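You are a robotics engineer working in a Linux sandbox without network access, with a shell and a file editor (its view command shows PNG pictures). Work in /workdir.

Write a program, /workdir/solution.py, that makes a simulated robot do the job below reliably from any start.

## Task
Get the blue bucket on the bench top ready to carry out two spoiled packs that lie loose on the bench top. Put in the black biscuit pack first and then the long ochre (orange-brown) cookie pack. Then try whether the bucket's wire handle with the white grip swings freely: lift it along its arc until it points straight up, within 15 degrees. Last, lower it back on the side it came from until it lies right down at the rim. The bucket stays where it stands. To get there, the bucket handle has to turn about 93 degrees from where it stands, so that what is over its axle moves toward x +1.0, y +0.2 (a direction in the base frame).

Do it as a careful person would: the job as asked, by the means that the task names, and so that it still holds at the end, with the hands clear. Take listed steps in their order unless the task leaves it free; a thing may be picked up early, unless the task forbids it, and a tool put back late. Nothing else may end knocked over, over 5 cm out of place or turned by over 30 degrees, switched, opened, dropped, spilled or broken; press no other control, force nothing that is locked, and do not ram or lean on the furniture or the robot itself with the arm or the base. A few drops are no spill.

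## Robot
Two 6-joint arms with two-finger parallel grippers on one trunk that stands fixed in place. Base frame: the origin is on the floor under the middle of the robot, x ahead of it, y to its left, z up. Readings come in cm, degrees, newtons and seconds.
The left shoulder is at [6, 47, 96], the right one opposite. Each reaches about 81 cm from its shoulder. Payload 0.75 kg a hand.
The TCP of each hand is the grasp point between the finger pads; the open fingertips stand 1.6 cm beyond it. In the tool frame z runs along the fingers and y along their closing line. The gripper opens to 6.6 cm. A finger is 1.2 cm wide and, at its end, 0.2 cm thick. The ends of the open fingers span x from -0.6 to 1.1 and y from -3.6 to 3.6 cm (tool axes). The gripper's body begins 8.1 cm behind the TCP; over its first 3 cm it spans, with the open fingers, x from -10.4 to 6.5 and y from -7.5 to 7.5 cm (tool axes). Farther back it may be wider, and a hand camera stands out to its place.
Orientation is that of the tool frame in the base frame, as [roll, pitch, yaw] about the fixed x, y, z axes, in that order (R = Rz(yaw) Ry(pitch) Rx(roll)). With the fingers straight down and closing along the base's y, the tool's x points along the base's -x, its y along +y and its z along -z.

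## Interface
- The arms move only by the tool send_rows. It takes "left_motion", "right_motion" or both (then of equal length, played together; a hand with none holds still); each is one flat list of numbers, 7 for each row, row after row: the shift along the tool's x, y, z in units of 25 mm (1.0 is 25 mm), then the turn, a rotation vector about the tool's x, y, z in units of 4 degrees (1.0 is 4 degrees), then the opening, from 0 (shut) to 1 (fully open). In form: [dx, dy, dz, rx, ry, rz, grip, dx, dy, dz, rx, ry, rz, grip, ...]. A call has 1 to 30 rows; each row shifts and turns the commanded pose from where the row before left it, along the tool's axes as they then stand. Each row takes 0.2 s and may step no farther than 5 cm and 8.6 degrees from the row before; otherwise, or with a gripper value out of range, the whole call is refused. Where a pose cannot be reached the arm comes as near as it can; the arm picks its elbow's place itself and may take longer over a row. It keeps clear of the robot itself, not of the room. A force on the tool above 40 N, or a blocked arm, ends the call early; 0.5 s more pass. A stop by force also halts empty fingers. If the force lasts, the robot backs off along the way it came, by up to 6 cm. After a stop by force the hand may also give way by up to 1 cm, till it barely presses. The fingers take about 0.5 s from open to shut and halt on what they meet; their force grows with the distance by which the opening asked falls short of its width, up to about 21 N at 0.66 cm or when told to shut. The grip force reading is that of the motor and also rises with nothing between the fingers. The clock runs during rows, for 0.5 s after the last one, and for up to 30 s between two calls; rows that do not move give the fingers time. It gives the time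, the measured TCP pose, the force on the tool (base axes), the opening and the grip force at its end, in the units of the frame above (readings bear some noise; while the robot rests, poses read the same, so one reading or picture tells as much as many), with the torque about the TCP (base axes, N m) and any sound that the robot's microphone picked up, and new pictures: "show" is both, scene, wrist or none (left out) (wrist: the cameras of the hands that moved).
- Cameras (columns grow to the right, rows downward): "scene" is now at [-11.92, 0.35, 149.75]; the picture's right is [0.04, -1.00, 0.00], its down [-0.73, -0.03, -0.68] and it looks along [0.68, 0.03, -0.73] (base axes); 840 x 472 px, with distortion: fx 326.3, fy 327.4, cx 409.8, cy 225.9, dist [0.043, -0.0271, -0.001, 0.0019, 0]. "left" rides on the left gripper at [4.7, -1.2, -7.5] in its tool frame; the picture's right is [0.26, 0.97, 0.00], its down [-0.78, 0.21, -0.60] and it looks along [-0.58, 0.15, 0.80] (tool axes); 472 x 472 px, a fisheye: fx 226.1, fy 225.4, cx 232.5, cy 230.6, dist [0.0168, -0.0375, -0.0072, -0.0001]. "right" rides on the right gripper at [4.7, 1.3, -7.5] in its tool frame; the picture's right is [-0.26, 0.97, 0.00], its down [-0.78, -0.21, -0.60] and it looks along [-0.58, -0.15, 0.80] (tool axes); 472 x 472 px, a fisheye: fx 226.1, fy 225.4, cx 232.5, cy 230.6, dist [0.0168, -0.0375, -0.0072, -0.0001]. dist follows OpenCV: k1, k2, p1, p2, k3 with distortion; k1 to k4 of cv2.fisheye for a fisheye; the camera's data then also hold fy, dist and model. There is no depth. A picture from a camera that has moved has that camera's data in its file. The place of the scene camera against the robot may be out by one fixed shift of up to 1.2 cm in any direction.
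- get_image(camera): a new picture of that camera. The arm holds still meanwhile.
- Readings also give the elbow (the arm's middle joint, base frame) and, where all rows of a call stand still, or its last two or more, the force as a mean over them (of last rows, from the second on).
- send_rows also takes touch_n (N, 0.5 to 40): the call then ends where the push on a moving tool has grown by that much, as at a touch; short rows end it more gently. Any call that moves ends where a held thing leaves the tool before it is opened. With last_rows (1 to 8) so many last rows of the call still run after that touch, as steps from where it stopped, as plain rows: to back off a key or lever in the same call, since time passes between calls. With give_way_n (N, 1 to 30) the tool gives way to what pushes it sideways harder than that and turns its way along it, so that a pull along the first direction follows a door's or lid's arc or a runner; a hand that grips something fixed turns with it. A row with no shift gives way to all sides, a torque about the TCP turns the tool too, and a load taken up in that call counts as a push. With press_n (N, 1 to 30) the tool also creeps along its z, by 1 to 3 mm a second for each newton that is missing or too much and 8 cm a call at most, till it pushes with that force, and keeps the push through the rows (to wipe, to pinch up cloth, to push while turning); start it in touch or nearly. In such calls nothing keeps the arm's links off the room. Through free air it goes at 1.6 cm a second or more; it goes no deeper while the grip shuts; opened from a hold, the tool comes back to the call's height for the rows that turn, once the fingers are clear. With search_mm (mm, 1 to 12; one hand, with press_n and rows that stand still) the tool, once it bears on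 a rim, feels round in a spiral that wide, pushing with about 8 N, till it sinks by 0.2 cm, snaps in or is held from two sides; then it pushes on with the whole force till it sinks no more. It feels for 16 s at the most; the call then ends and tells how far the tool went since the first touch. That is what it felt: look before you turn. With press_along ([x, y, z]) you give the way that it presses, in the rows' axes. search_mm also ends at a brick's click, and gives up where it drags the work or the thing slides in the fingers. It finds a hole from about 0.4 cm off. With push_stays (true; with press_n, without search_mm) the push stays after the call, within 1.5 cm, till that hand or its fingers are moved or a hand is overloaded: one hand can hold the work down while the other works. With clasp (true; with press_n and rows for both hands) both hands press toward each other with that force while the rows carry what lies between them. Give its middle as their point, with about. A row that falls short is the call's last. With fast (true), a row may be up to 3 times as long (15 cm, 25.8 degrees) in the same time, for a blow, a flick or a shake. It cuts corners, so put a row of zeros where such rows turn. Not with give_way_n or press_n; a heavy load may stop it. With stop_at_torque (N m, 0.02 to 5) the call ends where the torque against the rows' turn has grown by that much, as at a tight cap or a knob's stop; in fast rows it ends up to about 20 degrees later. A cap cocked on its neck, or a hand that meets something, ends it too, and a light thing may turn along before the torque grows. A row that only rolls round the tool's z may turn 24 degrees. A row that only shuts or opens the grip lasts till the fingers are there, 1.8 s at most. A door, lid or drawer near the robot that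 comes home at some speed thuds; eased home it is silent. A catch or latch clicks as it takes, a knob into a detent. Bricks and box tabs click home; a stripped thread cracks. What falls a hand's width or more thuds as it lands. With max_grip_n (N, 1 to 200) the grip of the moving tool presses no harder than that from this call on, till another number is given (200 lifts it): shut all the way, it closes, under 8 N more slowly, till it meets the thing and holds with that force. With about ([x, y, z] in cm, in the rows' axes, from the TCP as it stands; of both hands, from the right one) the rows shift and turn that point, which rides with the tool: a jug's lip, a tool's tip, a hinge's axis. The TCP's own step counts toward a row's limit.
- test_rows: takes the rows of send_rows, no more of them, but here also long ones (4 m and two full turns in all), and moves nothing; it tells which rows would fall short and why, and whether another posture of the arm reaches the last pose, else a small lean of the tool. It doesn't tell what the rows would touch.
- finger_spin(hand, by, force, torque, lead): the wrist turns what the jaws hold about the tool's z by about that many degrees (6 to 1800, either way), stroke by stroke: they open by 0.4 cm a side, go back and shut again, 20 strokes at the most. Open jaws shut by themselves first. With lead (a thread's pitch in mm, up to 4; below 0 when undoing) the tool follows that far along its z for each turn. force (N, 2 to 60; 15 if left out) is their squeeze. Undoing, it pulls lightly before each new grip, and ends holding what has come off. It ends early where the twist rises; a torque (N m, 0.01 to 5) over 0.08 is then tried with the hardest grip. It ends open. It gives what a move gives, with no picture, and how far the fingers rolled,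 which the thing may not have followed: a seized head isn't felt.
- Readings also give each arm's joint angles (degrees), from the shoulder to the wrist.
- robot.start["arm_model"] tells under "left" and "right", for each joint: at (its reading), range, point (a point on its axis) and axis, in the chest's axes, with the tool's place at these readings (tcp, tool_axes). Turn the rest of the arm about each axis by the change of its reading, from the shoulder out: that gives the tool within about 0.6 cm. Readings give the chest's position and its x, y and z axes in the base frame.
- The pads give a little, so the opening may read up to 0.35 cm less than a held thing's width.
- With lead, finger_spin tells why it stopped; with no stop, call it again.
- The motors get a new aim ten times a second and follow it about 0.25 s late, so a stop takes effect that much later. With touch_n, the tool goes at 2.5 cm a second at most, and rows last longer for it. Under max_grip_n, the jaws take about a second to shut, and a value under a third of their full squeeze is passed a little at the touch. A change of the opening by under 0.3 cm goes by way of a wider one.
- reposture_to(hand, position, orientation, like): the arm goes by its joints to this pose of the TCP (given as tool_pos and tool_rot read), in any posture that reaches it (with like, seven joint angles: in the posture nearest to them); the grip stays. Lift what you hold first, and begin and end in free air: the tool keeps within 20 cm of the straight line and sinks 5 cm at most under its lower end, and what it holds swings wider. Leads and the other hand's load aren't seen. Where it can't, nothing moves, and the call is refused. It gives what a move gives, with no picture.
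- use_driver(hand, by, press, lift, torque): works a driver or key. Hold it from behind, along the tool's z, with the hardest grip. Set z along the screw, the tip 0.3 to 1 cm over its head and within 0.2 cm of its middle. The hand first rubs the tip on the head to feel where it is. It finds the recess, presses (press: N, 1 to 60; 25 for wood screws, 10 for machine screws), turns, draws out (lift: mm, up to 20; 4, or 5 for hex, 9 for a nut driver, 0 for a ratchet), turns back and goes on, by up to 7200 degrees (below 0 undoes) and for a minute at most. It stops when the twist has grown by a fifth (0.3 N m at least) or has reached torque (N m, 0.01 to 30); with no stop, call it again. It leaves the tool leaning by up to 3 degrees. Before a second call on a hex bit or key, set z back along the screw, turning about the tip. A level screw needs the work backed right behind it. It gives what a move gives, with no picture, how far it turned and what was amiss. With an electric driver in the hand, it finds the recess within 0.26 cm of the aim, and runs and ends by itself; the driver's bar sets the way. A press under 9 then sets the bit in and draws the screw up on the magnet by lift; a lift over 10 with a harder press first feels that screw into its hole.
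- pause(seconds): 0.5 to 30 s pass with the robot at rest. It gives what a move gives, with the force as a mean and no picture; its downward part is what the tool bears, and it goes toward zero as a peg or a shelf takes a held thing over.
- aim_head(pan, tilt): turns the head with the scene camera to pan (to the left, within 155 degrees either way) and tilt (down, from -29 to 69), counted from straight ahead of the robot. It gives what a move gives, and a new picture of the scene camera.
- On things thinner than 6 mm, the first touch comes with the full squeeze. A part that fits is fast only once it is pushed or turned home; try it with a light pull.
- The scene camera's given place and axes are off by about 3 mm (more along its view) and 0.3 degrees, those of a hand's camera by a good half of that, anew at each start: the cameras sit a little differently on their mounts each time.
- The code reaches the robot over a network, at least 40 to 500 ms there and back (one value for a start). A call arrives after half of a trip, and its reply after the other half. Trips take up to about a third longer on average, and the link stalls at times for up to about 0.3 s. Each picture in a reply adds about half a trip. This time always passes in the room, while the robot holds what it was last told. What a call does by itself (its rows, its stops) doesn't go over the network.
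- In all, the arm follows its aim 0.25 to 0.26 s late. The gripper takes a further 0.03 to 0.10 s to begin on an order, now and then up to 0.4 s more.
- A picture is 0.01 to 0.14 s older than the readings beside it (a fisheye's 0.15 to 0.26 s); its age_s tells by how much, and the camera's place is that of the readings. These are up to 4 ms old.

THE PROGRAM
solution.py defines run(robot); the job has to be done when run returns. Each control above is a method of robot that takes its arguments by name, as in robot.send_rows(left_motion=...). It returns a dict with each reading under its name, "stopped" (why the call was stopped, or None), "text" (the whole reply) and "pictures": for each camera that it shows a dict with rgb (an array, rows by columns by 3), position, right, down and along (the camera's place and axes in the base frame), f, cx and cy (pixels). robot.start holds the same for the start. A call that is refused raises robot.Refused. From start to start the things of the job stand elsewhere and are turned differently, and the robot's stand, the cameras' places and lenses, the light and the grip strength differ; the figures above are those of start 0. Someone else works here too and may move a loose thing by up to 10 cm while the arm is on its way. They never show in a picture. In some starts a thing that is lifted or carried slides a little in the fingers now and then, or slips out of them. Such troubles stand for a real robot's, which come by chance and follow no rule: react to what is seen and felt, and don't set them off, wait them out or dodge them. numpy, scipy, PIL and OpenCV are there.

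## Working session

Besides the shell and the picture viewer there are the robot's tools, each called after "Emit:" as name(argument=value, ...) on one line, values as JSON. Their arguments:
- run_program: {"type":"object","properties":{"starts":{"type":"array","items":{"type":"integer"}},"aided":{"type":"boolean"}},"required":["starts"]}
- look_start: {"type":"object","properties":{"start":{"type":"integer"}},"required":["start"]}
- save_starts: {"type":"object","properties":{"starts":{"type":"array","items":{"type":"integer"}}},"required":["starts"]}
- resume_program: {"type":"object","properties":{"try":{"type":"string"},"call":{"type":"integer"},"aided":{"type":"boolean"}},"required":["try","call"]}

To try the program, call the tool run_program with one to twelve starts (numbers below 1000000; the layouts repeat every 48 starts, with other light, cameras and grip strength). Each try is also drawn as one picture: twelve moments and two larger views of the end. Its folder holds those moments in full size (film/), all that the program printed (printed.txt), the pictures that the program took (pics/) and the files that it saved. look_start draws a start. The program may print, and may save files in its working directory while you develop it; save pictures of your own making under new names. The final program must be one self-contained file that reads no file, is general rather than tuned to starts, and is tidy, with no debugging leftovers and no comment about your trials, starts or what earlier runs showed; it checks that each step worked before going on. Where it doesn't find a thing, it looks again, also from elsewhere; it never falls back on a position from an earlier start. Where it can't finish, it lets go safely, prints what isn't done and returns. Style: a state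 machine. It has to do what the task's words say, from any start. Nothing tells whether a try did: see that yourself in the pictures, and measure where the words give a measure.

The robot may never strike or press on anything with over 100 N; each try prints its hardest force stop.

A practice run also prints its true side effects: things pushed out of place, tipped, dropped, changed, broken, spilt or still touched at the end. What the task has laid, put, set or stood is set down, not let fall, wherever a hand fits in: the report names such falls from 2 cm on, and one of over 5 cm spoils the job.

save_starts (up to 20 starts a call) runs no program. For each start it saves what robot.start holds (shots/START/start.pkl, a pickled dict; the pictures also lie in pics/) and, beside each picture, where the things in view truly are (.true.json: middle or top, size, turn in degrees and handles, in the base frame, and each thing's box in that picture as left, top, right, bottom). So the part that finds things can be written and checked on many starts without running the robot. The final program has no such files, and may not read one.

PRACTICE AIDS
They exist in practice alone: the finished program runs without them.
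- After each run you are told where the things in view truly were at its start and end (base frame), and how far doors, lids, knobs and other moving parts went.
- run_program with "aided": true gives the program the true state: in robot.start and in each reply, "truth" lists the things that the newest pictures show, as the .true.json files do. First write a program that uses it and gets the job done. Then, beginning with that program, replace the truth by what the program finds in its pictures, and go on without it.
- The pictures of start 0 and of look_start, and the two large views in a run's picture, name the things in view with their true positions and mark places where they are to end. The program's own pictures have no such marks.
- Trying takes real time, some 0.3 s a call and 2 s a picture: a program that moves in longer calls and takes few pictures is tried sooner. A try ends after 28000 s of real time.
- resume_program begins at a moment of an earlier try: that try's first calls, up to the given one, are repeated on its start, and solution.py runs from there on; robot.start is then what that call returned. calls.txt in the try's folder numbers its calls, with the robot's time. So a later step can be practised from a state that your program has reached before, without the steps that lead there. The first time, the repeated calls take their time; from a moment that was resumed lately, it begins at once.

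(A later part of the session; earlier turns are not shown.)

```bash
cd /workdir; ls; ls dev dev/src runs; wc -l dev/src/*; cat dev/build.sh; cat dev/aid.py
```

```text
__pycache__
dev
pics
runs
shots
solution.py
start0
dev:
aid.py
build.sh
cal.pkl
cam0.py
e1.py
e2.py
e3.py
e4.py
e5.py
e6.py
e7.py
e8.py
fitb.py
lib0.py
load.py
m0.png
m1.png
m2.png
m3.png
m4.png
m5.png
mont.py
optplace.py
ovl.py
scenecams.pkl
sh.py
src
src_old
summ.py
t1.py
t10.py
t11.py
t12.py
t13.py
t14.py
t15.py
t16.py
t17.py
t18.py
t19.py
t2.py
t20.py
t21.py
t3.py
t4.py
t5.py
t6.py
t6b.py
t7.py
t8.py
t9.py
t_shape.py
tmp.pkl
tw.py
z.png
zoom.py

dev/src:
00_head.py
10_geom.py
20_things.py
30_see.py
35_survey.py
37_find.py
40_plan.py
45_handle.py
50_arm.py

runs:
003_start0
004_start2
005_start13
006_start11
007_start11
008_start11
009_start24
010_start20
011_start20
012_start20
013_start11
013_start20
013_start5
014_start0
014_start1
015_start0
015_start1
015_start14
015_start4
016_start1
016_start13
016_start3
016_start34
   14 dev/src/00_head.py
  223 dev/src/10_geom.py
  145 dev/src/20_things.py
  158 dev/src/30_see.py
  116 dev/src/35_survey.py
   94 dev/src/37_find.py
  185 dev/src/40_plan.py
   99 dev/src/45_handle.py
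  118 dev/src/50_arm.py
 1152 total
#!/bin/bash
# build.sh [extra files...] -> solution.py
cd /workdir; cat dev/src/*.py "$@" > solution.py; python3 -m py_compile solution.py && wc -l solution.py


np.set_printoptions(precision=2, suppress=True, linewidth=190)
NAMES={BLACK:'chocolate biscuit pack',OCHRE:'cookie pack'}
def truth(d,name):
    c=[t for t in d.get('truth',[]) if name in t['name'] and (name!='bucket' or t['name']==name)]
    c=[t for t in c if t.get('centre',[0,0,0])[1]>-60 or 'carton' in name]
    return c[0] if c else None
def true_world(d):
    b=truth(d,'bucket'); f=truth(d,'carton')['pivot']
    P=tuple(Pack.resting(k,*truth(d,n)['centre'][:2],truth(d,n)['yaw']) for k,n in NAMES.items())
    return World(Bucket(np.array([*b['centre'][:2],85.]),b['yaw']-90),np.array([f[0],f[1],85.]),P)
def say(tag,A,q=None):
    d=A.reply; e=A.pose[0]-tool_pose(A.side,q)[0] if q is not None else ''
    print(tag,A.side,'t',d['t'],'p',A.pose[0],'err',e,'f',d[A.side+'_wrist_force'],'w',A.width,A.squeeze,'q',A.posture.round(),'trim',A.trim.round(1),d.get('sound',''))
def calibrate(robot,count=4):
    S=Survey(); arms={s:Arm(robot,s,S) for s in SHOULDER}
    v=View.of_scene(robot.aim_head(pan=0,tilt=44)['pictures']['scene']); print('scene',S.restart(v),S.bucket)
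    W=World(S.bucket,find_carton(v,S.camera(v)))
    W=replace(W,packs=tuple(p for p in (find_pack(k,v,S.camera(v),W) for k in NAMES) if p))
    for side,A in arms.items():
        V=[]
        for q in lookouts(W,side,W.bucket.foot+16*UP,count):
            A.travel(W,q); V.append(A.look())
        A.travel(W,HOME)
        S.mount(side,mount_shift(V)); print(side,[S.add(v) for v in V],S.state[S.JOINTS[side]],S.state[S.MOUNT[side]],S.bucket)
    return S,arms,replace(W,bucket=S.bucket)
import builtins
def print(*a,**k):
    with open('log.txt','a') as f: builtins.print(*a,file=f)
```

```bash
cd /workdir; cat dev/src/00_head.py dev/src/10_geom.py dev/src/20_things.py
```

```text
"""Put the black pack and then the ochre pack into the blue bucket, and swing its handle up and back.

Lengths are in cm and angles in degrees, in the robot's base frame unless said otherwise.
"""
from dataclasses import dataclass, replace

import cv2
import numpy as np
from scipy.ndimage import binary_fill_holes, map_coordinates
from scipy.optimize import least_squares, minimize
from scipy.spatial.transform import Rotation

UP = np.array([0.0, 0.0, 1.0])
BENCH_Z = 85.0


# ---------------------------------------------------------------- geometry

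def unit(v):
    v = np.asarray(v, float)
    return v / np.linalg.norm(v, axis=-1, keepdims=True)


def wrap(angle, period=360.0):
    return (angle + period / 2) % period - period / 2


def heading(angle):
    """Level unit vectors with these compass angles."""
    a = np.radians(angle)
    return np.stack([np.cos(a), np.sin(a), np.zeros_like(a)], -1)


def bearing(v):
    return np.degrees(np.arctan2(v[..., 1], v[..., 0]))


def turn(axis, angle):
    """Rotation matrices about a coordinate axis (0, 1 or 2)."""
    a = np.radians(np.asarray(angle, float))
    i, j = (axis + 1) % 3, (axis + 2) % 3
    m = np.zeros(a.shape + (3, 3))
    m[..., axis, axis] = 1
    m[..., i, i] = m[..., j, j] = np.cos(a)
    m[..., j, i] = np.sin(a)
    m[..., i, j] = -np.sin(a)
    return m


def from_rotvec(v):
    return Rotation.from_rotvec(v, degrees=True).as_matrix()


def to_rotvec(m):
    return Rotation.from_matrix(m).as_rotvec(degrees=True)


def inverse(m):
    return np.swapaxes(m, -1, -2)


def apply(m, v):
    return (m @ np.asarray(v, float)[..., None])[..., 0]


def carried(points, origin, axes):
    """Points of a body, for each of its poses."""
    return points @ inverse(axes) + origin[..., None, :]


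def between(a, b, count):
    """Evenly spaced vectors from a to b."""
    share = np.linspace(0, 1, count)[:, None]
    return a[..., None, :] * (1 - share) + b[..., None, :] * share


def box_edges(low, high, step=2.0):
    """Points along the edges of a box."""
    ticks = [np.linspace(a, b, int(np.ceil((b - a) / step)) + 1) for a, b in zip(low, high)]
    grid = np.stack(np.meshgrid(*ticks), -1).reshape(-1, 3)
    return grid[(np.isclose(grid, low) | np.isclose(grid, high)).sum(1) >= 2]


def box_distance(p, low, high):
    """Signed distance of points from a box."""
    d = [np.maximum(a - p[..., i], p[..., i] - b) for i, (a, b) in enumerate(zip(low, high))]
    deepest = np.maximum(np.maximum(d[0], d[1]), d[2])
    return np.where(deepest < 0, deepest, np.sqrt(sum(np.maximum(c, 0) ** 2 for c in d)))


# ---------------------------------------------------------------- the arms' kinematics and shape

SHOULDER = {"left": np.array([6.0, 47.0, 96.0]), "right": np.array([6.0, -47.0, 96.0])}
UPPER_ARM = np.array([5.955, 0.0, 30.0])
FOREARM, HAND_LENGTH, WRIST_REACH, FULL_OPENING = 30.0, 20.0, 60.5, 6.6
# Waist, shoulder, elbow, forearm roll, wrist pitch, wrist roll: kept off the stops and the singular postures.
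JOINT_LOW = np.array([-150.0, -70.0, 22.0, -168.0, 12.0, -168.0])
JOINT_HIGH = np.array([150.0, 66.0, 160.0, 168.0, 121.0, 168.0])
HOME = np.array([0.0, -19.2, 90.7, 0.0, 108.5, 0.0])

FOREARM_SHAPE = box_edges((-1.7, -1.7, 2), (1.7, 1.7, 20))
WRIST_MOTOR_SHAPE = np.vstack([box_edges((-1.9, -2.5, -5), (1.9, 2.5, 1.3)),
                               box_edges((-1.9, -2.5, -10), (1.9, 4.0, -5))])
WRIST_SHAPE = box_edges((-2.2, -2.8, -1.2), (2.0, 2.8, 7))
PALM_SHAPE = np.vstack([box_edges((-2.2, -7.3, -10.2), (2.6, 7.3, -7.2), 2.5),
                        box_edges((-10.4, -2.2, -13), (-6, 2.2, -8.6), 2.3),
                        box_edges((3.7, -2.3, -9.3), (6.3, 2.3, -7.2), 2.7),
                        box_edges((-2.2, -2.2, -14), (2.6, 2.2, -11), 3)])
# One finger, with y counted from its tip's inner face.
FINGER_SHAPE = np.array([(x, y, z) for z, xs, ys in ((1.6, (-0.6, 1.1), (0.1,)),
                                                    (0.0, (-0.9, 1.4), (0.1, 0.9)),
                                                    (-2.0, (-1.5, 2.1), (0.3, 1.9)),
                                                    (-4.0, (-2.1, 2.9), (0.5, 2.8)),
                                                    (-6.0, (-2.3, 3.2), (0.7, 3.1))) for x in xs for y in ys])


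def link_poses(side, q):
    """Origin and axes of the forearm, the wrist motor, the wrist and the tool, for joint angles q."""
    q = np.asarray(q, float)
    waist = turn(2, q[..., 0])
    elbow = SHOULDER[side] + waist @ turn(1, q[..., 1]) @ UPPER_ARM
    forearm = waist @ turn(1, q[..., 1] + q[..., 2])
    wrist = elbow + FOREARM * forearm[..., 2]
    rolled = forearm @ turn(2, q[..., 3])
    pitched = rolled @ turn(1, q[..., 4])
    tool = pitched @ turn(2, q[..., 5])
    return (elbow, forearm), (wrist, rolled), (wrist, pitched), (wrist + HAND_LENGTH * tool[..., 2], tool)


def tool_pose(side, q):
    return link_poses(side, q)[-1]


def joints_for(side, pos, axes):
    """Joint angles for tool poses, elbow up; NaN where the wrist is out of reach."""
    v = pos - HAND_LENGTH * axes[..., 2] - SHOULDER[side]
    d, upper = np.linalg.norm(v, axis=-1), np.linalg.norm(UPPER_ARM)
    offset = np.degrees(np.arctan2(UPPER_ARM[0], UPPER_ARM[2]))
    with np.errstate(invalid="ignore"):
        at_shoulder = np.degrees(np.arccos((upper ** 2 + d ** 2 - FOREARM ** 2) / (2 * upper * d)))
        at_wrist = np.degrees(np.arccos((FOREARM ** 2 + d ** 2 - upper ** 2) / (2 * FOREARM * d)))
    waist = bearing(v)
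    shoulder = np.degrees(np.arccos(v[..., 2] / d)) - at_shoulder - offset
    elbow = at_shoulder + at_wrist + offset
    m = inverse(turn(2, waist) @ turn(1, shoulder + elbow)) @ axes
    roll = np.degrees(np.arctan2(m[..., 1, 2], m[..., 0, 2]))
    pitch = np.degrees(np.arccos(np.clip(m[..., 2, 2], -1, 1)))
    twist = np.degrees(np.arctan2(m[..., 2, 1], -m[..., 2, 0]))
    return np.stack([waist, shoulder, elbow, roll, pitch, twist], -1)


def joint_errors(side, q, errors):
    """How far the joints truly stand from their readings: six offsets, and the sag of the shoulder and the elbow."""
    (elbow, _), _, _, (pos, axes) = link_poses(side, q)
    palm, out = pos - 10 * axes[..., 2], heading(q[..., 0])
    sag = np.zeros(np.shape(q))
    sag[..., 1] = errors[6] * ((palm - SHOULDER[side]) * out).sum(-1) / 60
    sag[..., 2] = errors[7] * ((palm - elbow) * out).sum(-1) / 40
    return errors[:6] + sag


def joint_slack(q):
    """How far postures are inside the joint limits (negative outside of them)."""
    return np.nan_to_num(np.minimum(q - JOINT_LOW, JOINT_HIGH - q).min(-1), nan=-99.0)


def followable(q):
    """Whether the arm can pass through each series of postures (the last axis but one) without a jump."""
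    return (joint_slack(q).min(-1) >= 0) & (np.nan_to_num(np.abs(np.diff(q, axis=-2))).max((-1, -2)) < 60)


def finger_points(opening):
    finger = FINGER_SHAPE + [0, opening / 2, 0]
    return np.vstack([finger, finger * [1, -1, 1]])


def arm_points(side, q):
    """Points on the outline of the arm from the elbow to the palm."""
    shapes = FOREARM_SHAPE, WRIST_MOTOR_SHAPE, WRIST_SHAPE, PALM_SHAPE
    return np.concatenate([carried(s, *pose) for s, pose in zip(shapes, link_poses(side, q))], -2)


# ---------------------------------------------------------------- cameras

def camera_axes(cam):
    return np.array([cam["right"], cam["down"], cam["along"]])


def placed(cam, position, rotation):
    """The camera at another place, and turned."""
    return dict(cam, position=position, **{key: rotation @ cam[key] for key in ("right", "down", "along")})


def project(cam, points):
    """The pixels of points."""
    p = (np.asarray(points, float) - cam["position"]) @ camera_axes(cam).T
    x, y, z, k = p[..., 0], p[..., 1], p[..., 2], cam["dist"]
    if cam["model"] == "fisheye":
        r = np.hypot(x, y) + 1e-9
        t = np.arctan2(r, z)
        t2 = np.minimum(t, 1.2) ** 2
        s = t * (1 + t2 * (k[0] + t2 * (k[1] + t2 * (k[2] + t2 * k[3])))) / r
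        u, v = x * s, y * s
    else:
        x, y = x / np.maximum(z, 1.0), y / np.maximum(z, 1.0)
        r2 = np.minimum(x * x + y * y, 2.5)
        s = 1 + r2 * (k[0] + r2 * (k[1] + r2 * k[4]))
        u = x * s + 2 * k[2] * x * y + k[3] * (r2 + 2 * x * x)
        v = y * s + 2 * k[3] * x * y + k[2] * (r2 + 2 * y * y)
    return np.stack([cam["f"] * u + cam["cx"], cam["fy"] * v + cam["cy"]], -1)


def sight_lines(cam, pixels):
    """Unit directions along which these pixels look."""
    pixels = np.asarray(pixels, float)
    u, v, k = (pixels[..., 0] - cam["cx"]) / cam["f"], (pixels[..., 1] - cam["cy"]) / cam["fy"], cam["dist"]
    if cam["model"] == "fisheye":
        t = r = np.hypot(u, v) + 1e-9
        for _ in range(8):
            t2 = np.minimum(t, 1.2) ** 2
            t = r / (1 + t2 * (k[0] + t2 * (k[1] + t2 * (k[2] + t2 * k[3]))))
        d = np.stack([u / r * np.sin(t), v / r * np.sin(t), np.cos(t)], -1)
    else:
        x, y = u, v
        for _ in range(8):
            r2 = np.minimum(x * x + y * y, 2.5)
            s = 1 + r2 * (k[0] + r2 * (k[1] + r2 * k[4]))
            x, y = ((u - 2 * k[2] * x * y - k[3] * (r2 + 2 * x * x)) / s,
                    (v - 2 * k[3] * x * y - k[2] * (r2 + 2 * y * y)) / s)
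        d = unit(np.stack([x, y, np.ones_like(x)], -1))
    return d @ camera_axes(cam)


def on_level(cam, pixels, z):
    """Where the sight lines of pixels meet the level plane at height z."""
    d = sight_lines(cam, pixels)
    return cam["position"] + d * ((z - cam["position"][2]) / np.minimum(d[..., 2:], -1e-3))


# ---------------------------------------------------------------- the things on the bench

@dataclass(frozen=True, eq=False)
class Box:
    centre: np.ndarray
    axes: np.ndarray
    size: np.ndarray

    @classmethod
    def between(cls, low, high):
        return cls((np.array(low) + high) / 2, np.eye(3), np.array(high, float) - low)

    def distance(self, p):
        return box_distance((p - self.centre) @ self.axes, -self.size / 2, self.size / 2)


# What stands at the back of the bench and beside it, from the middle of the carton's front foot.
FIXTURES = (Box.between((0, -12.2, 0), (36, 12.2, 20)),                                          # carton
            Box(np.array([-4.7, 0, 23.4]), turn(1, 38.0), np.array([11.8, 24.4, 0.6])),          # its front flap
            Box(np.array([18, 16.1, 24.7]), turn(0, 51.0), np.array([36, 12.3, 0.6])),           # its left flap
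            Box.between((-12, -90, -40), (50, -24, 70)),                                         # shelf
            Box.between((13, 22, 0), (45, 82, 32)),                                              # rack and bottle
            Box.between((-5.5, 57, 0), (13, 93, 4.5)),                                           # cloth and tray
            Box.between((2, 81, 0), (40, 135, 23)))                                              # till
BENCH_FRONT, BENCH_RIGHT = -36.7, -26.0

FLOOR_Z, AXLE_Z, RIM_Z = BENCH_Z + 0.6, BENCH_Z + 24.5, BENCH_Z + 26.5
FOOT_RADIUS, WALL_SLOPE, RIM_RADIUS, WIRE_RADIUS = 10.3, 0.11, 13.9, 14.6
REST_LIFT, GRIP_SPAN = -3.0, 17.0


@dataclass(frozen=True, eq=False)
class Bucket:
    """Its foot's middle, and the bearing of the side on which the handle rests."""
    foot: np.ndarray
    yaw: float

    @property
    def axle(self):
        return self.foot + (AXLE_Z - BENCH_Z) * UP

    def handle_axes(self, lift):
        """Towards the grip, along the axle and the way the grip moves, with the handle lifted from level."""
        return turn(2, self.yaw) @ turn(1, -np.asarray(lift, float))

    def wire(self, along, lift):
        """The point of the wire that lies this many degrees from the middle of the grip."""
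        return self.axle + apply(self.handle_axes(lift), WIRE_RADIUS * heading(along))

    def polar(self, p):
        return np.hypot(p[..., 0] - self.foot[0], p[..., 1] - self.foot[1]), p[..., 2]

    def outside(self, p):
        """Distance from the bucket taken as a solid, without the handle."""
        r, z = self.polar(p)
        over = z - RIM_Z
        wall = r - FOOT_RADIUS - WALL_SLOPE * (np.minimum(z, RIM_Z) - BENCH_Z)
        body = np.hypot(np.maximum(wall, 0), np.maximum(over, 0)) + np.minimum(np.maximum(wall, over), 0)
        return np.minimum(body, np.hypot(r - RIM_RADIUS + 0.5, over + 0.55) - 0.55)

    def inside(self, p):
        """Distance from the wall and the rim for what is in the bucket or over it."""
        r, z = self.polar(p)
        over = z - RIM_Z
        wall = FOOT_RADIUS - 0.35 + WALL_SLOPE * (np.minimum(z, RIM_Z) - BENCH_Z) - r
        return np.hypot(np.maximum(wall, 0), np.maximum(over, 0)) + np.minimum(np.maximum(wall, over), 0)


@dataclass(frozen=True)
class Kind:
    name: str
    length: float
    thickness: float
    width: float


BLACK = Kind("black biscuit pack", 15.6, 4.0, 7.6)
OCHRE = Kind("ochre cookie pack", 17.0, 4.5, 6.7)


@dataclass(frozen=True, eq=False)
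class Pack:
    """Its axes run along its length, its thickness and its width."""
    kind: Kind
    centre: np.ndarray
    axes: np.ndarray

    @classmethod
    def resting(cls, kind, x, y, yaw, flat=False):
        """On the bench, on its narrow side or flat."""
        height = kind.thickness if flat else kind.width
        return cls(kind, np.array([x, y, BENCH_Z + height / 2]), turn(2, yaw) @ turn(0, 90.0 * flat))

    @property
    def flat(self):
        return abs(self.axes[2, 1]) > 0.7

    @property
    def yaw(self):
        return bearing(self.axes[:, 0])

    @property
    def box(self):
        return Box(self.centre, self.axes, np.array([self.kind.length, self.kind.thickness, self.kind.width]))

    def outline(self):
        """Points on the wrapper: a rounded body and a crimped fin at each end."""
        k = self.kind
        ring = heading(np.arange(22.5, 360, 45))[:, [2, 0, 1]] * [0, k.thickness / 1.9, k.width / 1.9]
        body = [ring + [x, 0, 0] for x in np.linspace(-1, 1, 5) * (k.length / 2 - 1.6)]
        fins = [[(x * k.length / 2, 0, z * k.width / 2.3) for x in (-1, 1) for z in (-1, 0, 1)]]
        return self.centre + np.vstack(body + fins) @ self.axes.T

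    def seen_from(self, origin, axes):
        return Pack(self.kind, (self.centre - origin) @ axes, axes.T @ self.axes)

    def moved_to(self, origin, axes):
        return Pack(self.kind, origin + axes @ self.centre, axes @ self.axes)


@dataclass(frozen=True, eq=False)
class World:
    """What the arms have to keep off."""
    bucket: Bucket
    carton: np.ndarray
    packs: tuple = ()

    def without(self, kind):
        return replace(self, packs=tuple(p for p in self.packs if p.kind is not kind))

    def around(self, p):
        """Distance from all but the bench top and the bucket, less a margin for where the fixtures stand."""
        d = [box.distance(p - self.carton) - 1.0 for box in FIXTURES] + [k.box.distance(p) for k in self.packs]
        return np.min(d, 0)

    def clearance(self, p):
        r, z = self.bucket.polar(p)
        handle = np.hypot(r - WIRE_RADIUS, z - AXLE_Z + 0.5) - 1.0
        return np.min([self.around(p), self.bucket.outside(p), handle], 0)

    def on_bench(self, p):
        """How far points lie within the front and the right edge of the bench top."""
        return np.minimum(p[..., 0] - self.carton[0] - BENCH_FRONT, p[..., 1] - self.carton[1] - BENCH_RIGHT)
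```

```bash
cd /workdir; cat dev/src/30_see.py dev/src/35_survey.py dev/src/37_find.py
```

```text
# ---------------------------------------------------------------- pictures

def disc(radius):
    return cv2.getStructuringElement(cv2.MORPH_ELLIPSE, (2 * radius + 1, 2 * radius + 1))


def sample(image, pixels):
    coordinates = [pixels[..., 1], pixels[..., 0]]
    if image.ndim == 2:
        return map_coordinates(image, coordinates, order=1, mode="nearest")
    return np.stack([map_coordinates(image[..., k], coordinates, order=1, mode="nearest") for k in range(3)], -1)


def fingers_in_picture(cam, opening):
    """The pixels of a hand's camera, given in the tool frame, that show the gripper or lie outside the lens."""
    rows, columns = np.indices(cam["rgb"].shape[:2])
    hidden = (np.hypot(rows - cam["cy"], columns - cam["cx"]) > 0.98 * cam["f"]).astype(np.uint8)
    finger = finger_points(opening)[:len(FINGER_SHAPE)]
    edges = between(finger[:, None], finger[None], 7).reshape(-1, 3)
    for part in (edges, edges * [1, -1, 1]):
        for depth in np.arange(-6.0, 1.0):
            piece = part[(part[:, 2] >= depth - 0.1) & (part[:, 2] <= depth + 1.7)]
            cv2.fillConvexPoly(hidden, cv2.convexHull(project(cam, piece).astype(np.int32)), 1)
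    hidden[sight_lines(cam, np.dstack([columns, rows]))[..., 2] < 0.08] = 1
    return cv2.dilate(hidden, disc(5)) > 0


@dataclass(frozen=True, eq=False)
class View:
    """A picture with its colours scaled so that the bench is white (1), and the pixels that show no scene.

    A hand's view also has the arm's posture as it was read, and its camera is given in the tool frame.
    """
    name: str
    cam: dict
    colour: np.ndarray
    hidden: np.ndarray
    posture: np.ndarray = None

    @classmethod
    def of(cls, name, cam, hidden, posture=None):
        rgb = cv2.GaussianBlur(cam["rgb"].astype(np.float32), (0, 0), 0.8)
        level = rgb.mean(-1)
        pale = (np.ptp(rgb, axis=-1) < 0.3 * level) & (level > 70) & (rgb.max(-1) < 245) & ~hidden
        white = 170.0
        if pale.sum() > 3000:
            white = np.median(rgb[pale] / level[pale][:, None], 0) * np.percentile(level[pale], 70)
        return cls(name, cam, rgb / np.float32(white), hidden, posture)

    @classmethod
    def of_scene(cls, cam):
        hidden = np.ones(cam["rgb"].shape[:2], bool)
        hidden[2:-2, 2:-2] = False
        return cls.of("scene", cam, hidden)

    @classmethod
    def of_hand(cls, side, cam, posture, opening):
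        pos, axes = tool_pose(side, posture)
        cam = placed(cam, (cam["position"] - pos) @ axes, axes.T)
        return cls.of(side, cam, fingers_in_picture(cam, opening), posture)

    def shows(self, pixels):
        return sample(self.hidden.astype(np.float32), pixels) == 0


def silhouette(cam, points):
    """The pixels whose sight lines meet the convex hull of the points, about."""
    local = (points - cam["position"]) @ camera_axes(cam).T
    depth = np.maximum(local[:, 2:], 0.2 * np.linalg.norm(local, axis=1, keepdims=True))
    hull = cv2.convexHull((local[:, :2] / depth).astype(np.float32))[:, 0]
    corners = unit(np.column_stack([hull, np.ones(len(hull))]))
    rays = between(corners, np.roll(corners, -1, 0), 12).reshape(-1, 3) @ camera_axes(cam)
    mask = np.zeros(cam["rgb"].shape[:2], np.uint8)
    return cv2.fillPoly(mask, [np.round(project(cam, cam["position"] + 50 * rays)).astype(np.int32)], 1)


def blobs_within(mask, region, least=25):
    """The blobs of a mask that lie mostly in a region."""
    count, labels = cv2.connectedComponents(mask.astype(np.uint8))
    size, within = (np.bincount(labels.ravel(), w, count) for w in (None, (region > 0).ravel()))
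    return (mask > 0) & ((size >= least) & (within > 0.6 * size))[labels]


def blue_mask(view):
    red, green, blue = np.moveaxis(view.colour, -1, 0)
    mask = (blue - red > 0.11 * (blue + red + 0.15)) & (blue > 1.1 * green) & ~view.hidden
    return cv2.morphologyEx(mask.astype(np.uint8), cv2.MORPH_OPEN, disc(1))


def tones(view):
    """For each pixel its lightness, how warm its colour is, and how far that lies from red towards yellow."""
    red, green, blue = np.moveaxis(view.colour, -1, 0)
    return view.colour.mean(-1), (red - blue) / (red + blue + 0.1), (green - blue) / (np.abs(red - blue) + 0.02)


def edge_rays(view, mask):
    """Sight lines along the outer edge of the blobs of a mask, where nothing hides that edge."""
    if mask.sum() < 500:
        return np.zeros((0, 3))
    mask = cv2.morphologyEx(mask.astype(np.uint8), cv2.MORPH_CLOSE, disc(4))
    contours = [c[:, 0] for c in cv2.findContours(mask, cv2.RETR_EXTERNAL, cv2.CHAIN_APPROX_NONE)[0]]
    pixels = np.vstack(contours)[::3].astype(float)
    outward = np.vstack([np.roll(c, -3, 0) - np.roll(c, 3, 0) for c in contours])[::3, ::-1] * [-1, 1]
    outward = outward / (np.linalg.norm(outward, axis=1, keepdims=True) + 1e-9)
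    across = sample(view.colour, pixels[:, None] + outward[:, None] * np.arange(-3, 3.1, 0.5)[:, None])
    inner, outer = across[:, :1], across[:, -1:]
    share = ((across - outer) * (inner - outer)).sum(-1) / (((inner - outer) ** 2).sum(-1) + 1e-6)
    edge = pixels + outward * np.clip(0.5 * np.clip(share, 0, 1).sum(1) - 3.1, -2, 2)[:, None]
    return sight_lines(view.cam, edge[view.shows(pixels + 3 * outward)])


def beyond(rays, points):
    """By what angle (radians) sight lines pass outside the convex hull of points, all seen from the origin."""
    middle = unit(points.mean(0))
    first = unit(np.cross(middle, np.eye(3)[np.abs(middle).argmin()]))
    flat = points @ np.array([first, np.cross(middle, first)]).T / np.maximum(points @ middle, 0.5)[:, None]
    corners = points[cv2.convexHull(flat.astype(np.float32), returnPoints=False)[:, 0]]
    return (rays @ unit(np.cross(np.roll(corners, -1, 0), corners)).T).max(1)


def bucket_parts(yaw):
    """Points on the bucket's tapered body, and on its rim with the spout, from the middle of its foot."""
    around = np.arange(0, 360, 4.0)
    out = heading(yaw + around)
    rim = (13.29 + np.exp(-((around - 180) / 15.3) ** 2))[:, None] * out + 25.9 * UP
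    bead = 0.66 * heading(np.array([-90, -45, 0, 30, 60, 90, 120]))
    return np.vstack([10.19 * out, 13.28 * out + 25.5 * UP]), np.vstack([rim + r * out + z * UP for r, z, _ in bead])


def in_sight(view, cam, bucket, points):
    """Whether points outside the bucket are in the picture and not behind the bucket."""
    back = unit(cam["position"] - points)[..., None, :] * np.arange(1.5, 32, 1.5)[:, None]
    return (bucket.outside(points[..., None, :] + back).min(-1) > 0.15) & view.shows(project(cam, points))


def handle_contrast(view, cam, bucket, lift):
    """How clearly (0 to 1) points along the handle stand out from both its sides, and which of them are in sight.

    The bucket's yaw or the lift may be an array of guesses.
    """
    along = np.arange(-88, 89, 4.0)
    on_grip = np.abs(along) < GRIP_SPAN
    shape = WIRE_RADIUS * heading(along)
    shape[on_grip, 0] = WIRE_RADIUS
    axes = bucket.handle_axes(lift)
    points = carried(shape, bucket.axle, axes)
    tangents = heading(90 + along * ~on_grip) @ inverse(axes)
    middle = project(cam, points)
    across = project(cam, points + 0.2 * unit(np.cross(tangents, points - cam["position"]))) / 0.2 - middle / 0.2
    reach = np.where(on_grip, 1.2, 0.3)[:, None] + 1.5 / np.linalg.norm(across, axis=-1, keepdims=True)
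    best = 0.0
    for shift in (-0.17, 0.0, 0.17):
        left, centre, right = (sample(view.colour, middle + across * (shift + k * reach)) for k in (-1, 0, 1))
        ridge = np.maximum(centre - np.maximum(left, right), np.minimum(left, right) - centre)
        best = np.maximum(best, ridge.max(-1))
    return np.clip(best / 0.2, 0, 1), in_sight(view, cam, bucket, points)


# ---------------------------------------------------------------- the bucket as the yardstick

class Survey:
    """A Kalman filter over the bucket's place and the errors of the cameras and joints.

    Each picture of the bucket's outline tells where its camera truly is. The bucket's turn is voted on apart.
    """
    FOOT, SCENE = slice(0, 2), slice(2, 8)
    JOINTS = {"left": slice(8, 16), "right": slice(22, 30)}
    MOUNT = {"left": slice(16, 22), "right": slice(30, 36)}
    ARM_SPREAD = [1.6, 1.4, 1.6, 4.0, 2.0, 2.5, 0.5, 0.6] + [0.15, 0.15, 0.2, 0.12, 0.12, 0.12]
    VIEW_SPREAD = np.repeat([0.07, 0.15], 3)
    YAWS = np.arange(0.0, 360.0)

    def __init__(self):
        self.state = np.zeros(36)
        self.cov = np.diag(np.array([1, 1] + [0.7] * 3 + [0.25] * 3 + 2 * self.ARM_SPREAD) ** 2)
        self.votes = np.zeros(360)

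    @property
    def bucket(self):
        return Bucket(np.append(self.state[self.FOOT], BENCH_Z), self.YAWS[self.votes.argmax()])

    def pose(self, view, state):
        """Where a view's camera truly is, and the rotation that takes its given axes into the base frame."""
        if view.name == "scene":
            error = state[self.SCENE]
            return view.cam["position"] + error[:3], from_rotvec(error[3:])
        error, q = state[self.MOUNT[view.name]], view.posture
        pos, axes = tool_pose(view.name, q + joint_errors(view.name, q, state[self.JOINTS[view.name]]))
        return pos + axes @ (view.cam["position"] + error[:3]), axes @ from_rotvec(error[3:])

    def camera(self, view):
        return placed(view.cam, *self.pose(view, self.state))

    def mount(self, side, shift):
        """Take the shift of a hand's camera as known, before any of its pictures."""
        index = np.arange(36)[self.MOUNT[side]][:3]
        self.state[index] = shift
        self.cov[index, index] = 0.07 ** 2

    def restart(self, view):
        """Forget the bucket's place, and start from the largest blue blob over the bench in a scene view."""
        _, _, stats, middles = cv2.connectedComponentsWithStats(cv2.morphologyEx(blue_mask(view), cv2.MORPH_CLOSE, disc(2)))
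        places = on_level(self.camera(view), middles[1:], BENCH_Z + 16)
        areas = stats[1:, cv2.CC_STAT_AREA] * (np.abs(places[:, 1]) < 50)
        if areas.max(initial=0) < 2000:
            return False
        self.state[self.FOOT] = places[areas.argmax(), :2]
        self.cov[self.FOOT, :] = self.cov[:, self.FOOT] = 0
        self.cov[self.FOOT, self.FOOT] = 16 * np.eye(2)
        self.votes[:] = 0
        return self.add(view)

    def loosen(self, by):
        """Allow for the bucket having been nudged."""
        self.cov[self.FOOT, self.FOOT] += by ** 2 * np.eye(2)

    def handle_lift(self, view):
        """How far the handle is lifted in a picture, or None. The bucket may have turned a little with it."""
        bucket, cam, lifts = self.bucket, self.camera(view), np.arange(REST_LIFT, 125.0)
        yaws = bucket.yaw + np.arange(-12, 12.1, 1.5)
        found = [handle_contrast(view, cam, replace(bucket, yaw=yaw), lifts) for yaw in yaws]
        votes = np.array([((contrast - 0.35) * shown).sum(-1) for contrast, shown in found])
        votes -= 0.1 * np.abs(yaws - bucket.yaw)[:, None]
        row, column = np.unravel_index(votes.argmax(), votes.shape)
        self.log = yaws[row], votes.max(), votes[:, np.abs(lifts - lifts[column]) > 12].max()
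        return lifts[column] if votes.max() > 5 else None

    def add(self, view, resting=True):
        """Take in a picture of the bucket; false if it doesn't show the bucket where that is thought to be."""
        rotation = self.pose(view, self.state)[1]

        def seen_from(state):
            p, r = self.pose(view, state)
            return np.concatenate([p - np.append(state[self.FOOT], BENCH_Z), to_rotvec(r @ rotation.T)])

        def camera(z):
            return placed(view.cam, bucket.foot + z[:3], from_rotvec(z[3:]) @ rotation)

        def misses(z, parts):
            turned = rays @ (from_rotvec(z[3:]) @ rotation).T
            return np.minimum(*(beyond(turned, part - z[:3]) for part in parts)) * sharpness

        def residuals(w, parts, scale):
            r = misses(expected + root @ w, parts) / scale
            return np.concatenate([0.35 * np.sign(r) * np.sqrt(np.log1p(r * r)), w])

        z = expected = seen_from(self.state)
        slope = np.array([seen_from(self.state + 0.01 * step) - expected for step in np.eye(36)]).T / 0.01
        spread = slope @ self.cov @ slope.T + np.diag(self.VIEW_SPREAD ** 2)
        root, w, blue, bucket = np.linalg.cholesky(spread), np.zeros(6), blue_mask(view), self.bucket
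        parts, votes = bucket_parts(bucket.yaw), 0.0
        sharpness = min(view.cam["f"], 10 * bucket.outside(bucket.foot + expected[:3]))
        for scale, margin in ((10.0, 25), (3.0, 8), (1.2, 6), (0.7, 6)):
            region = cv2.dilate(silhouette(camera(z), bucket.foot + np.vstack(parts)), disc(margin))
            rays = edge_rays(view, blobs_within(blue, region))
            if len(rays) < 70:
                return False
            fit = least_squares(residuals, w, args=(parts, scale), max_nfev=20)
            w, z = fit.x, expected + root @ fit.x
            if scale == 1.2 and resting:
                spout = [np.log1p(misses(z, bucket_parts(yaw)) ** 2).sum() for yaw in self.YAWS[::4]]
                contrast, shown = handle_contrast(view, camera(z), replace(bucket, yaw=self.YAWS), REST_LIFT)
                votes = ((contrast - 0.35) * shown).sum(-1) - 0.2 * np.interp(self.YAWS, self.YAWS[::4], spout, period=360)
                parts = bucket_parts(self.YAWS[(self.votes + votes).argmax()])
        self.last = np.abs(misses(z, parts)), w
        if (np.abs(misses(z, parts)) < 1.0).mean() < 0.55 or w @ w > 30:
            return False
        gain = self.cov @ slope.T @ np.linalg.inv(spread)
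        self.state = self.state + gain @ (z - expected)
        self.cov = self.cov - gain @ (spread - root @ np.linalg.inv(fit.jac.T @ fit.jac) @ root.T) @ gain.T
        self.votes += votes
        return True


# ---------------------------------------------------------------- finding the other things

FINGERTIP_OUTLINE = np.array([(1.54, 4.47, -1.34), (0.85, 3.4, 1.66), (-0.04, 3.3, 1.66), (-0.72, 3.48, -0.34)])


def mount_shift(views):
    """How far a hand's camera sits from its given place, from where the open fingertips show in its pictures."""
    light, cam = np.max([view.colour.mean(-1) for view in views], 0), views[0].cam

    def cost(shifts):
        total = 0.0
        for side in (1, -1):
            corners = FINGERTIP_OUTLINE * [1, side, 1]
            points = between(corners[:-1], corners[1:], 12)[:, 1:-1].reshape(-1, 3)
            ahead = points + 0.1 * np.repeat(np.diff(corners, axis=0), 10, 0)
            outward = unit(project(cam, ahead) - project(cam, points))[:, ::-1] * [-side, side]
            outer, inner = (sample(light, project(cam, points - shifts[:, None]) + k * outward) for k in (1.2, -1.2))
            total = total + ((inner - outer) / (inner + outer + 0.1)).mean(-1)
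        return total

    return search(cost, np.zeros(3), 0.22, rounds=16, count=150)[0]


def find_carton(view, cam):
    """The middle of the carton's front foot: where there is cardboard above and bench around. Or None."""
    level, warmth, hue = tones(view)
    card = (warmth > 0.13) & (warmth < 0.38) & (hue > 0.33) & (level < 0.75)
    bench = (np.abs(warmth) < 0.09) & (level > 0.45)
    signs = (card.astype(np.float32) - bench) * ~view.hidden
    inner = np.vstack([box_edges((0, -11.5, 0.7), (0, 11.5, 10), 1.0), box_edges((1, 12.2, 1), (12, 12.2, 8), 1.5)])
    outer = np.vstack([box_edges((-2.5, -13, 0), (-1, 13, 0), 1.0), box_edges((0, -13.6, 0), (0, -13, 5), 0.7),
                       box_edges((0, 13.3, 0), (12, 14.5, 0), 1.5)])
    feet = np.stack(np.meshgrid(np.arange(45, 85, 0.8), np.arange(-70, -15, 0.8), [BENCH_Z]), -1).reshape(-1, 1, 3)
    fit = sample(signs, project(cam, feet + inner)).mean(-1) - sample(signs, project(cam, feet + outer)).mean(-1)
    return feet[fit.argmax(), 0] if fit.max() > 0.8 else None


def pack_masks(view, kind):
    """The pixels that show the pack's colour, and those that may show its sheen or its shadow."""
    level, warmth, hue = tones(view)
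    if kind is BLACK:
        grey = (warmth > -0.08) & (warmth < 0.18)
        core, likely, doubtful = grey & (level < 0.29) & (warmth < 0.14), grey & (level < 0.37), grey & (level < 0.47)
    else:
        orange = (hue > 0.33) & (hue < 0.8)
        core, likely, doubtful = (orange & (warmth > least) for least in (0.4, 0.22, 0.12))
    near = (cv2.dilate(core.astype(np.uint8), disc(6 if view.name == "scene" else 14)) > 0) & ~view.hidden
    mask = cv2.morphologyEx((likely & near).astype(np.uint8), cv2.MORPH_CLOSE, disc(3))
    return binary_fill_holes(cv2.morphologyEx(mask, cv2.MORPH_OPEN, disc(1))), doubtful & near


def covered(weights, cam, points):
    """The sum of the weights within the outline of the points, and the number of pixels there."""
    corners = cv2.convexHull(project(cam, points).astype(np.float32))[:, 0]
    low = np.clip(np.floor(corners.min(0)).astype(int), 0, np.array(weights.shape[::-1]) - 1)
    patch = weights[low[1]:max(int(corners[:, 1].max()), low[1]) + 2, low[0]:max(int(corners[:, 0].max()), low[0]) + 2]
    inside = cv2.fillConvexPoly(np.zeros(patch.shape, np.uint8), np.round(16 * (corners - low)).astype(np.int32), 1, shift=4)
    return patch[inside > 0].sum(), cv2.contourArea(corners) + 1


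def find_pack(kind, view, cam, world, flat=False):
    """The pack as it rests on the open bench, or None. It is taken to lie as it did unless the picture is clear."""
    mask, doubtful = pack_masks(view, kind)
    _, labels, stats, middles = cv2.connectedComponentsWithStats(mask.astype(np.uint8))
    places = on_level(cam, middles, BENCH_Z + 3.5)
    ranges = np.linalg.norm(places - cam["position"], axis=1)
    areas = stats[:, cv2.CC_STAT_AREA] * (ranges / cam["f"]) ** 2
    free = (world.on_bench(places) > -2) & (replace(world, packs=()).clearance(places + 2.5 * UP) > -1)
    plausible = free & (areas > 25) & (areas < 500) & (places[:, 0] < world.carton[0] + 20) & (places[:, 1] < 68)
    bucket = silhouette(cam, world.bucket.foot + np.vstack(bucket_parts(0.0))) > 0
    best, best_fit = None, 0.3
    for blob in np.flatnonzero(plausible[1:]) + 1:
        behind = np.linalg.norm((places[blob] - cam["position"])[:2]) > np.linalg.norm((world.bucket.foot - cam["position"])[:2])
        weights = np.where(mask, 1.0, (doubtful | view.hidden | bucket & behind) - 1.0)
        scale = (ranges[blob] / cam["f"]) ** 2 / (kind.length * kind.width)
        for lie in (flat, not flat):
            def cost(trials):
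                return [-scale * covered(weights, cam, Pack.resting(kind, *t, lie).outline())[0] for t in trials]

            starts = [(*places[blob, :2], yaw) for yaw in range(0, 180, 15)]
            found, _ = search(cost, starts[np.argmin(cost(starts))], (1.2, 1.2, 10), rounds=12, count=48)
            pack = Pack.resting(kind, *found, lie)
            total, area = covered(weights, cam, pack.outline())
            spilt = (labels == blob).sum() - covered(labels == blob, cam, pack.outline())[0]
            fit = (total - 0.5 * min(spilt, area)) / area - 0.1 * (lie != flat)
            if fit > best_fit:
                best, best_fit = pack, fit
            find_pack.log.append(round(fit, 2))
    return best


find_pack.log = []
```

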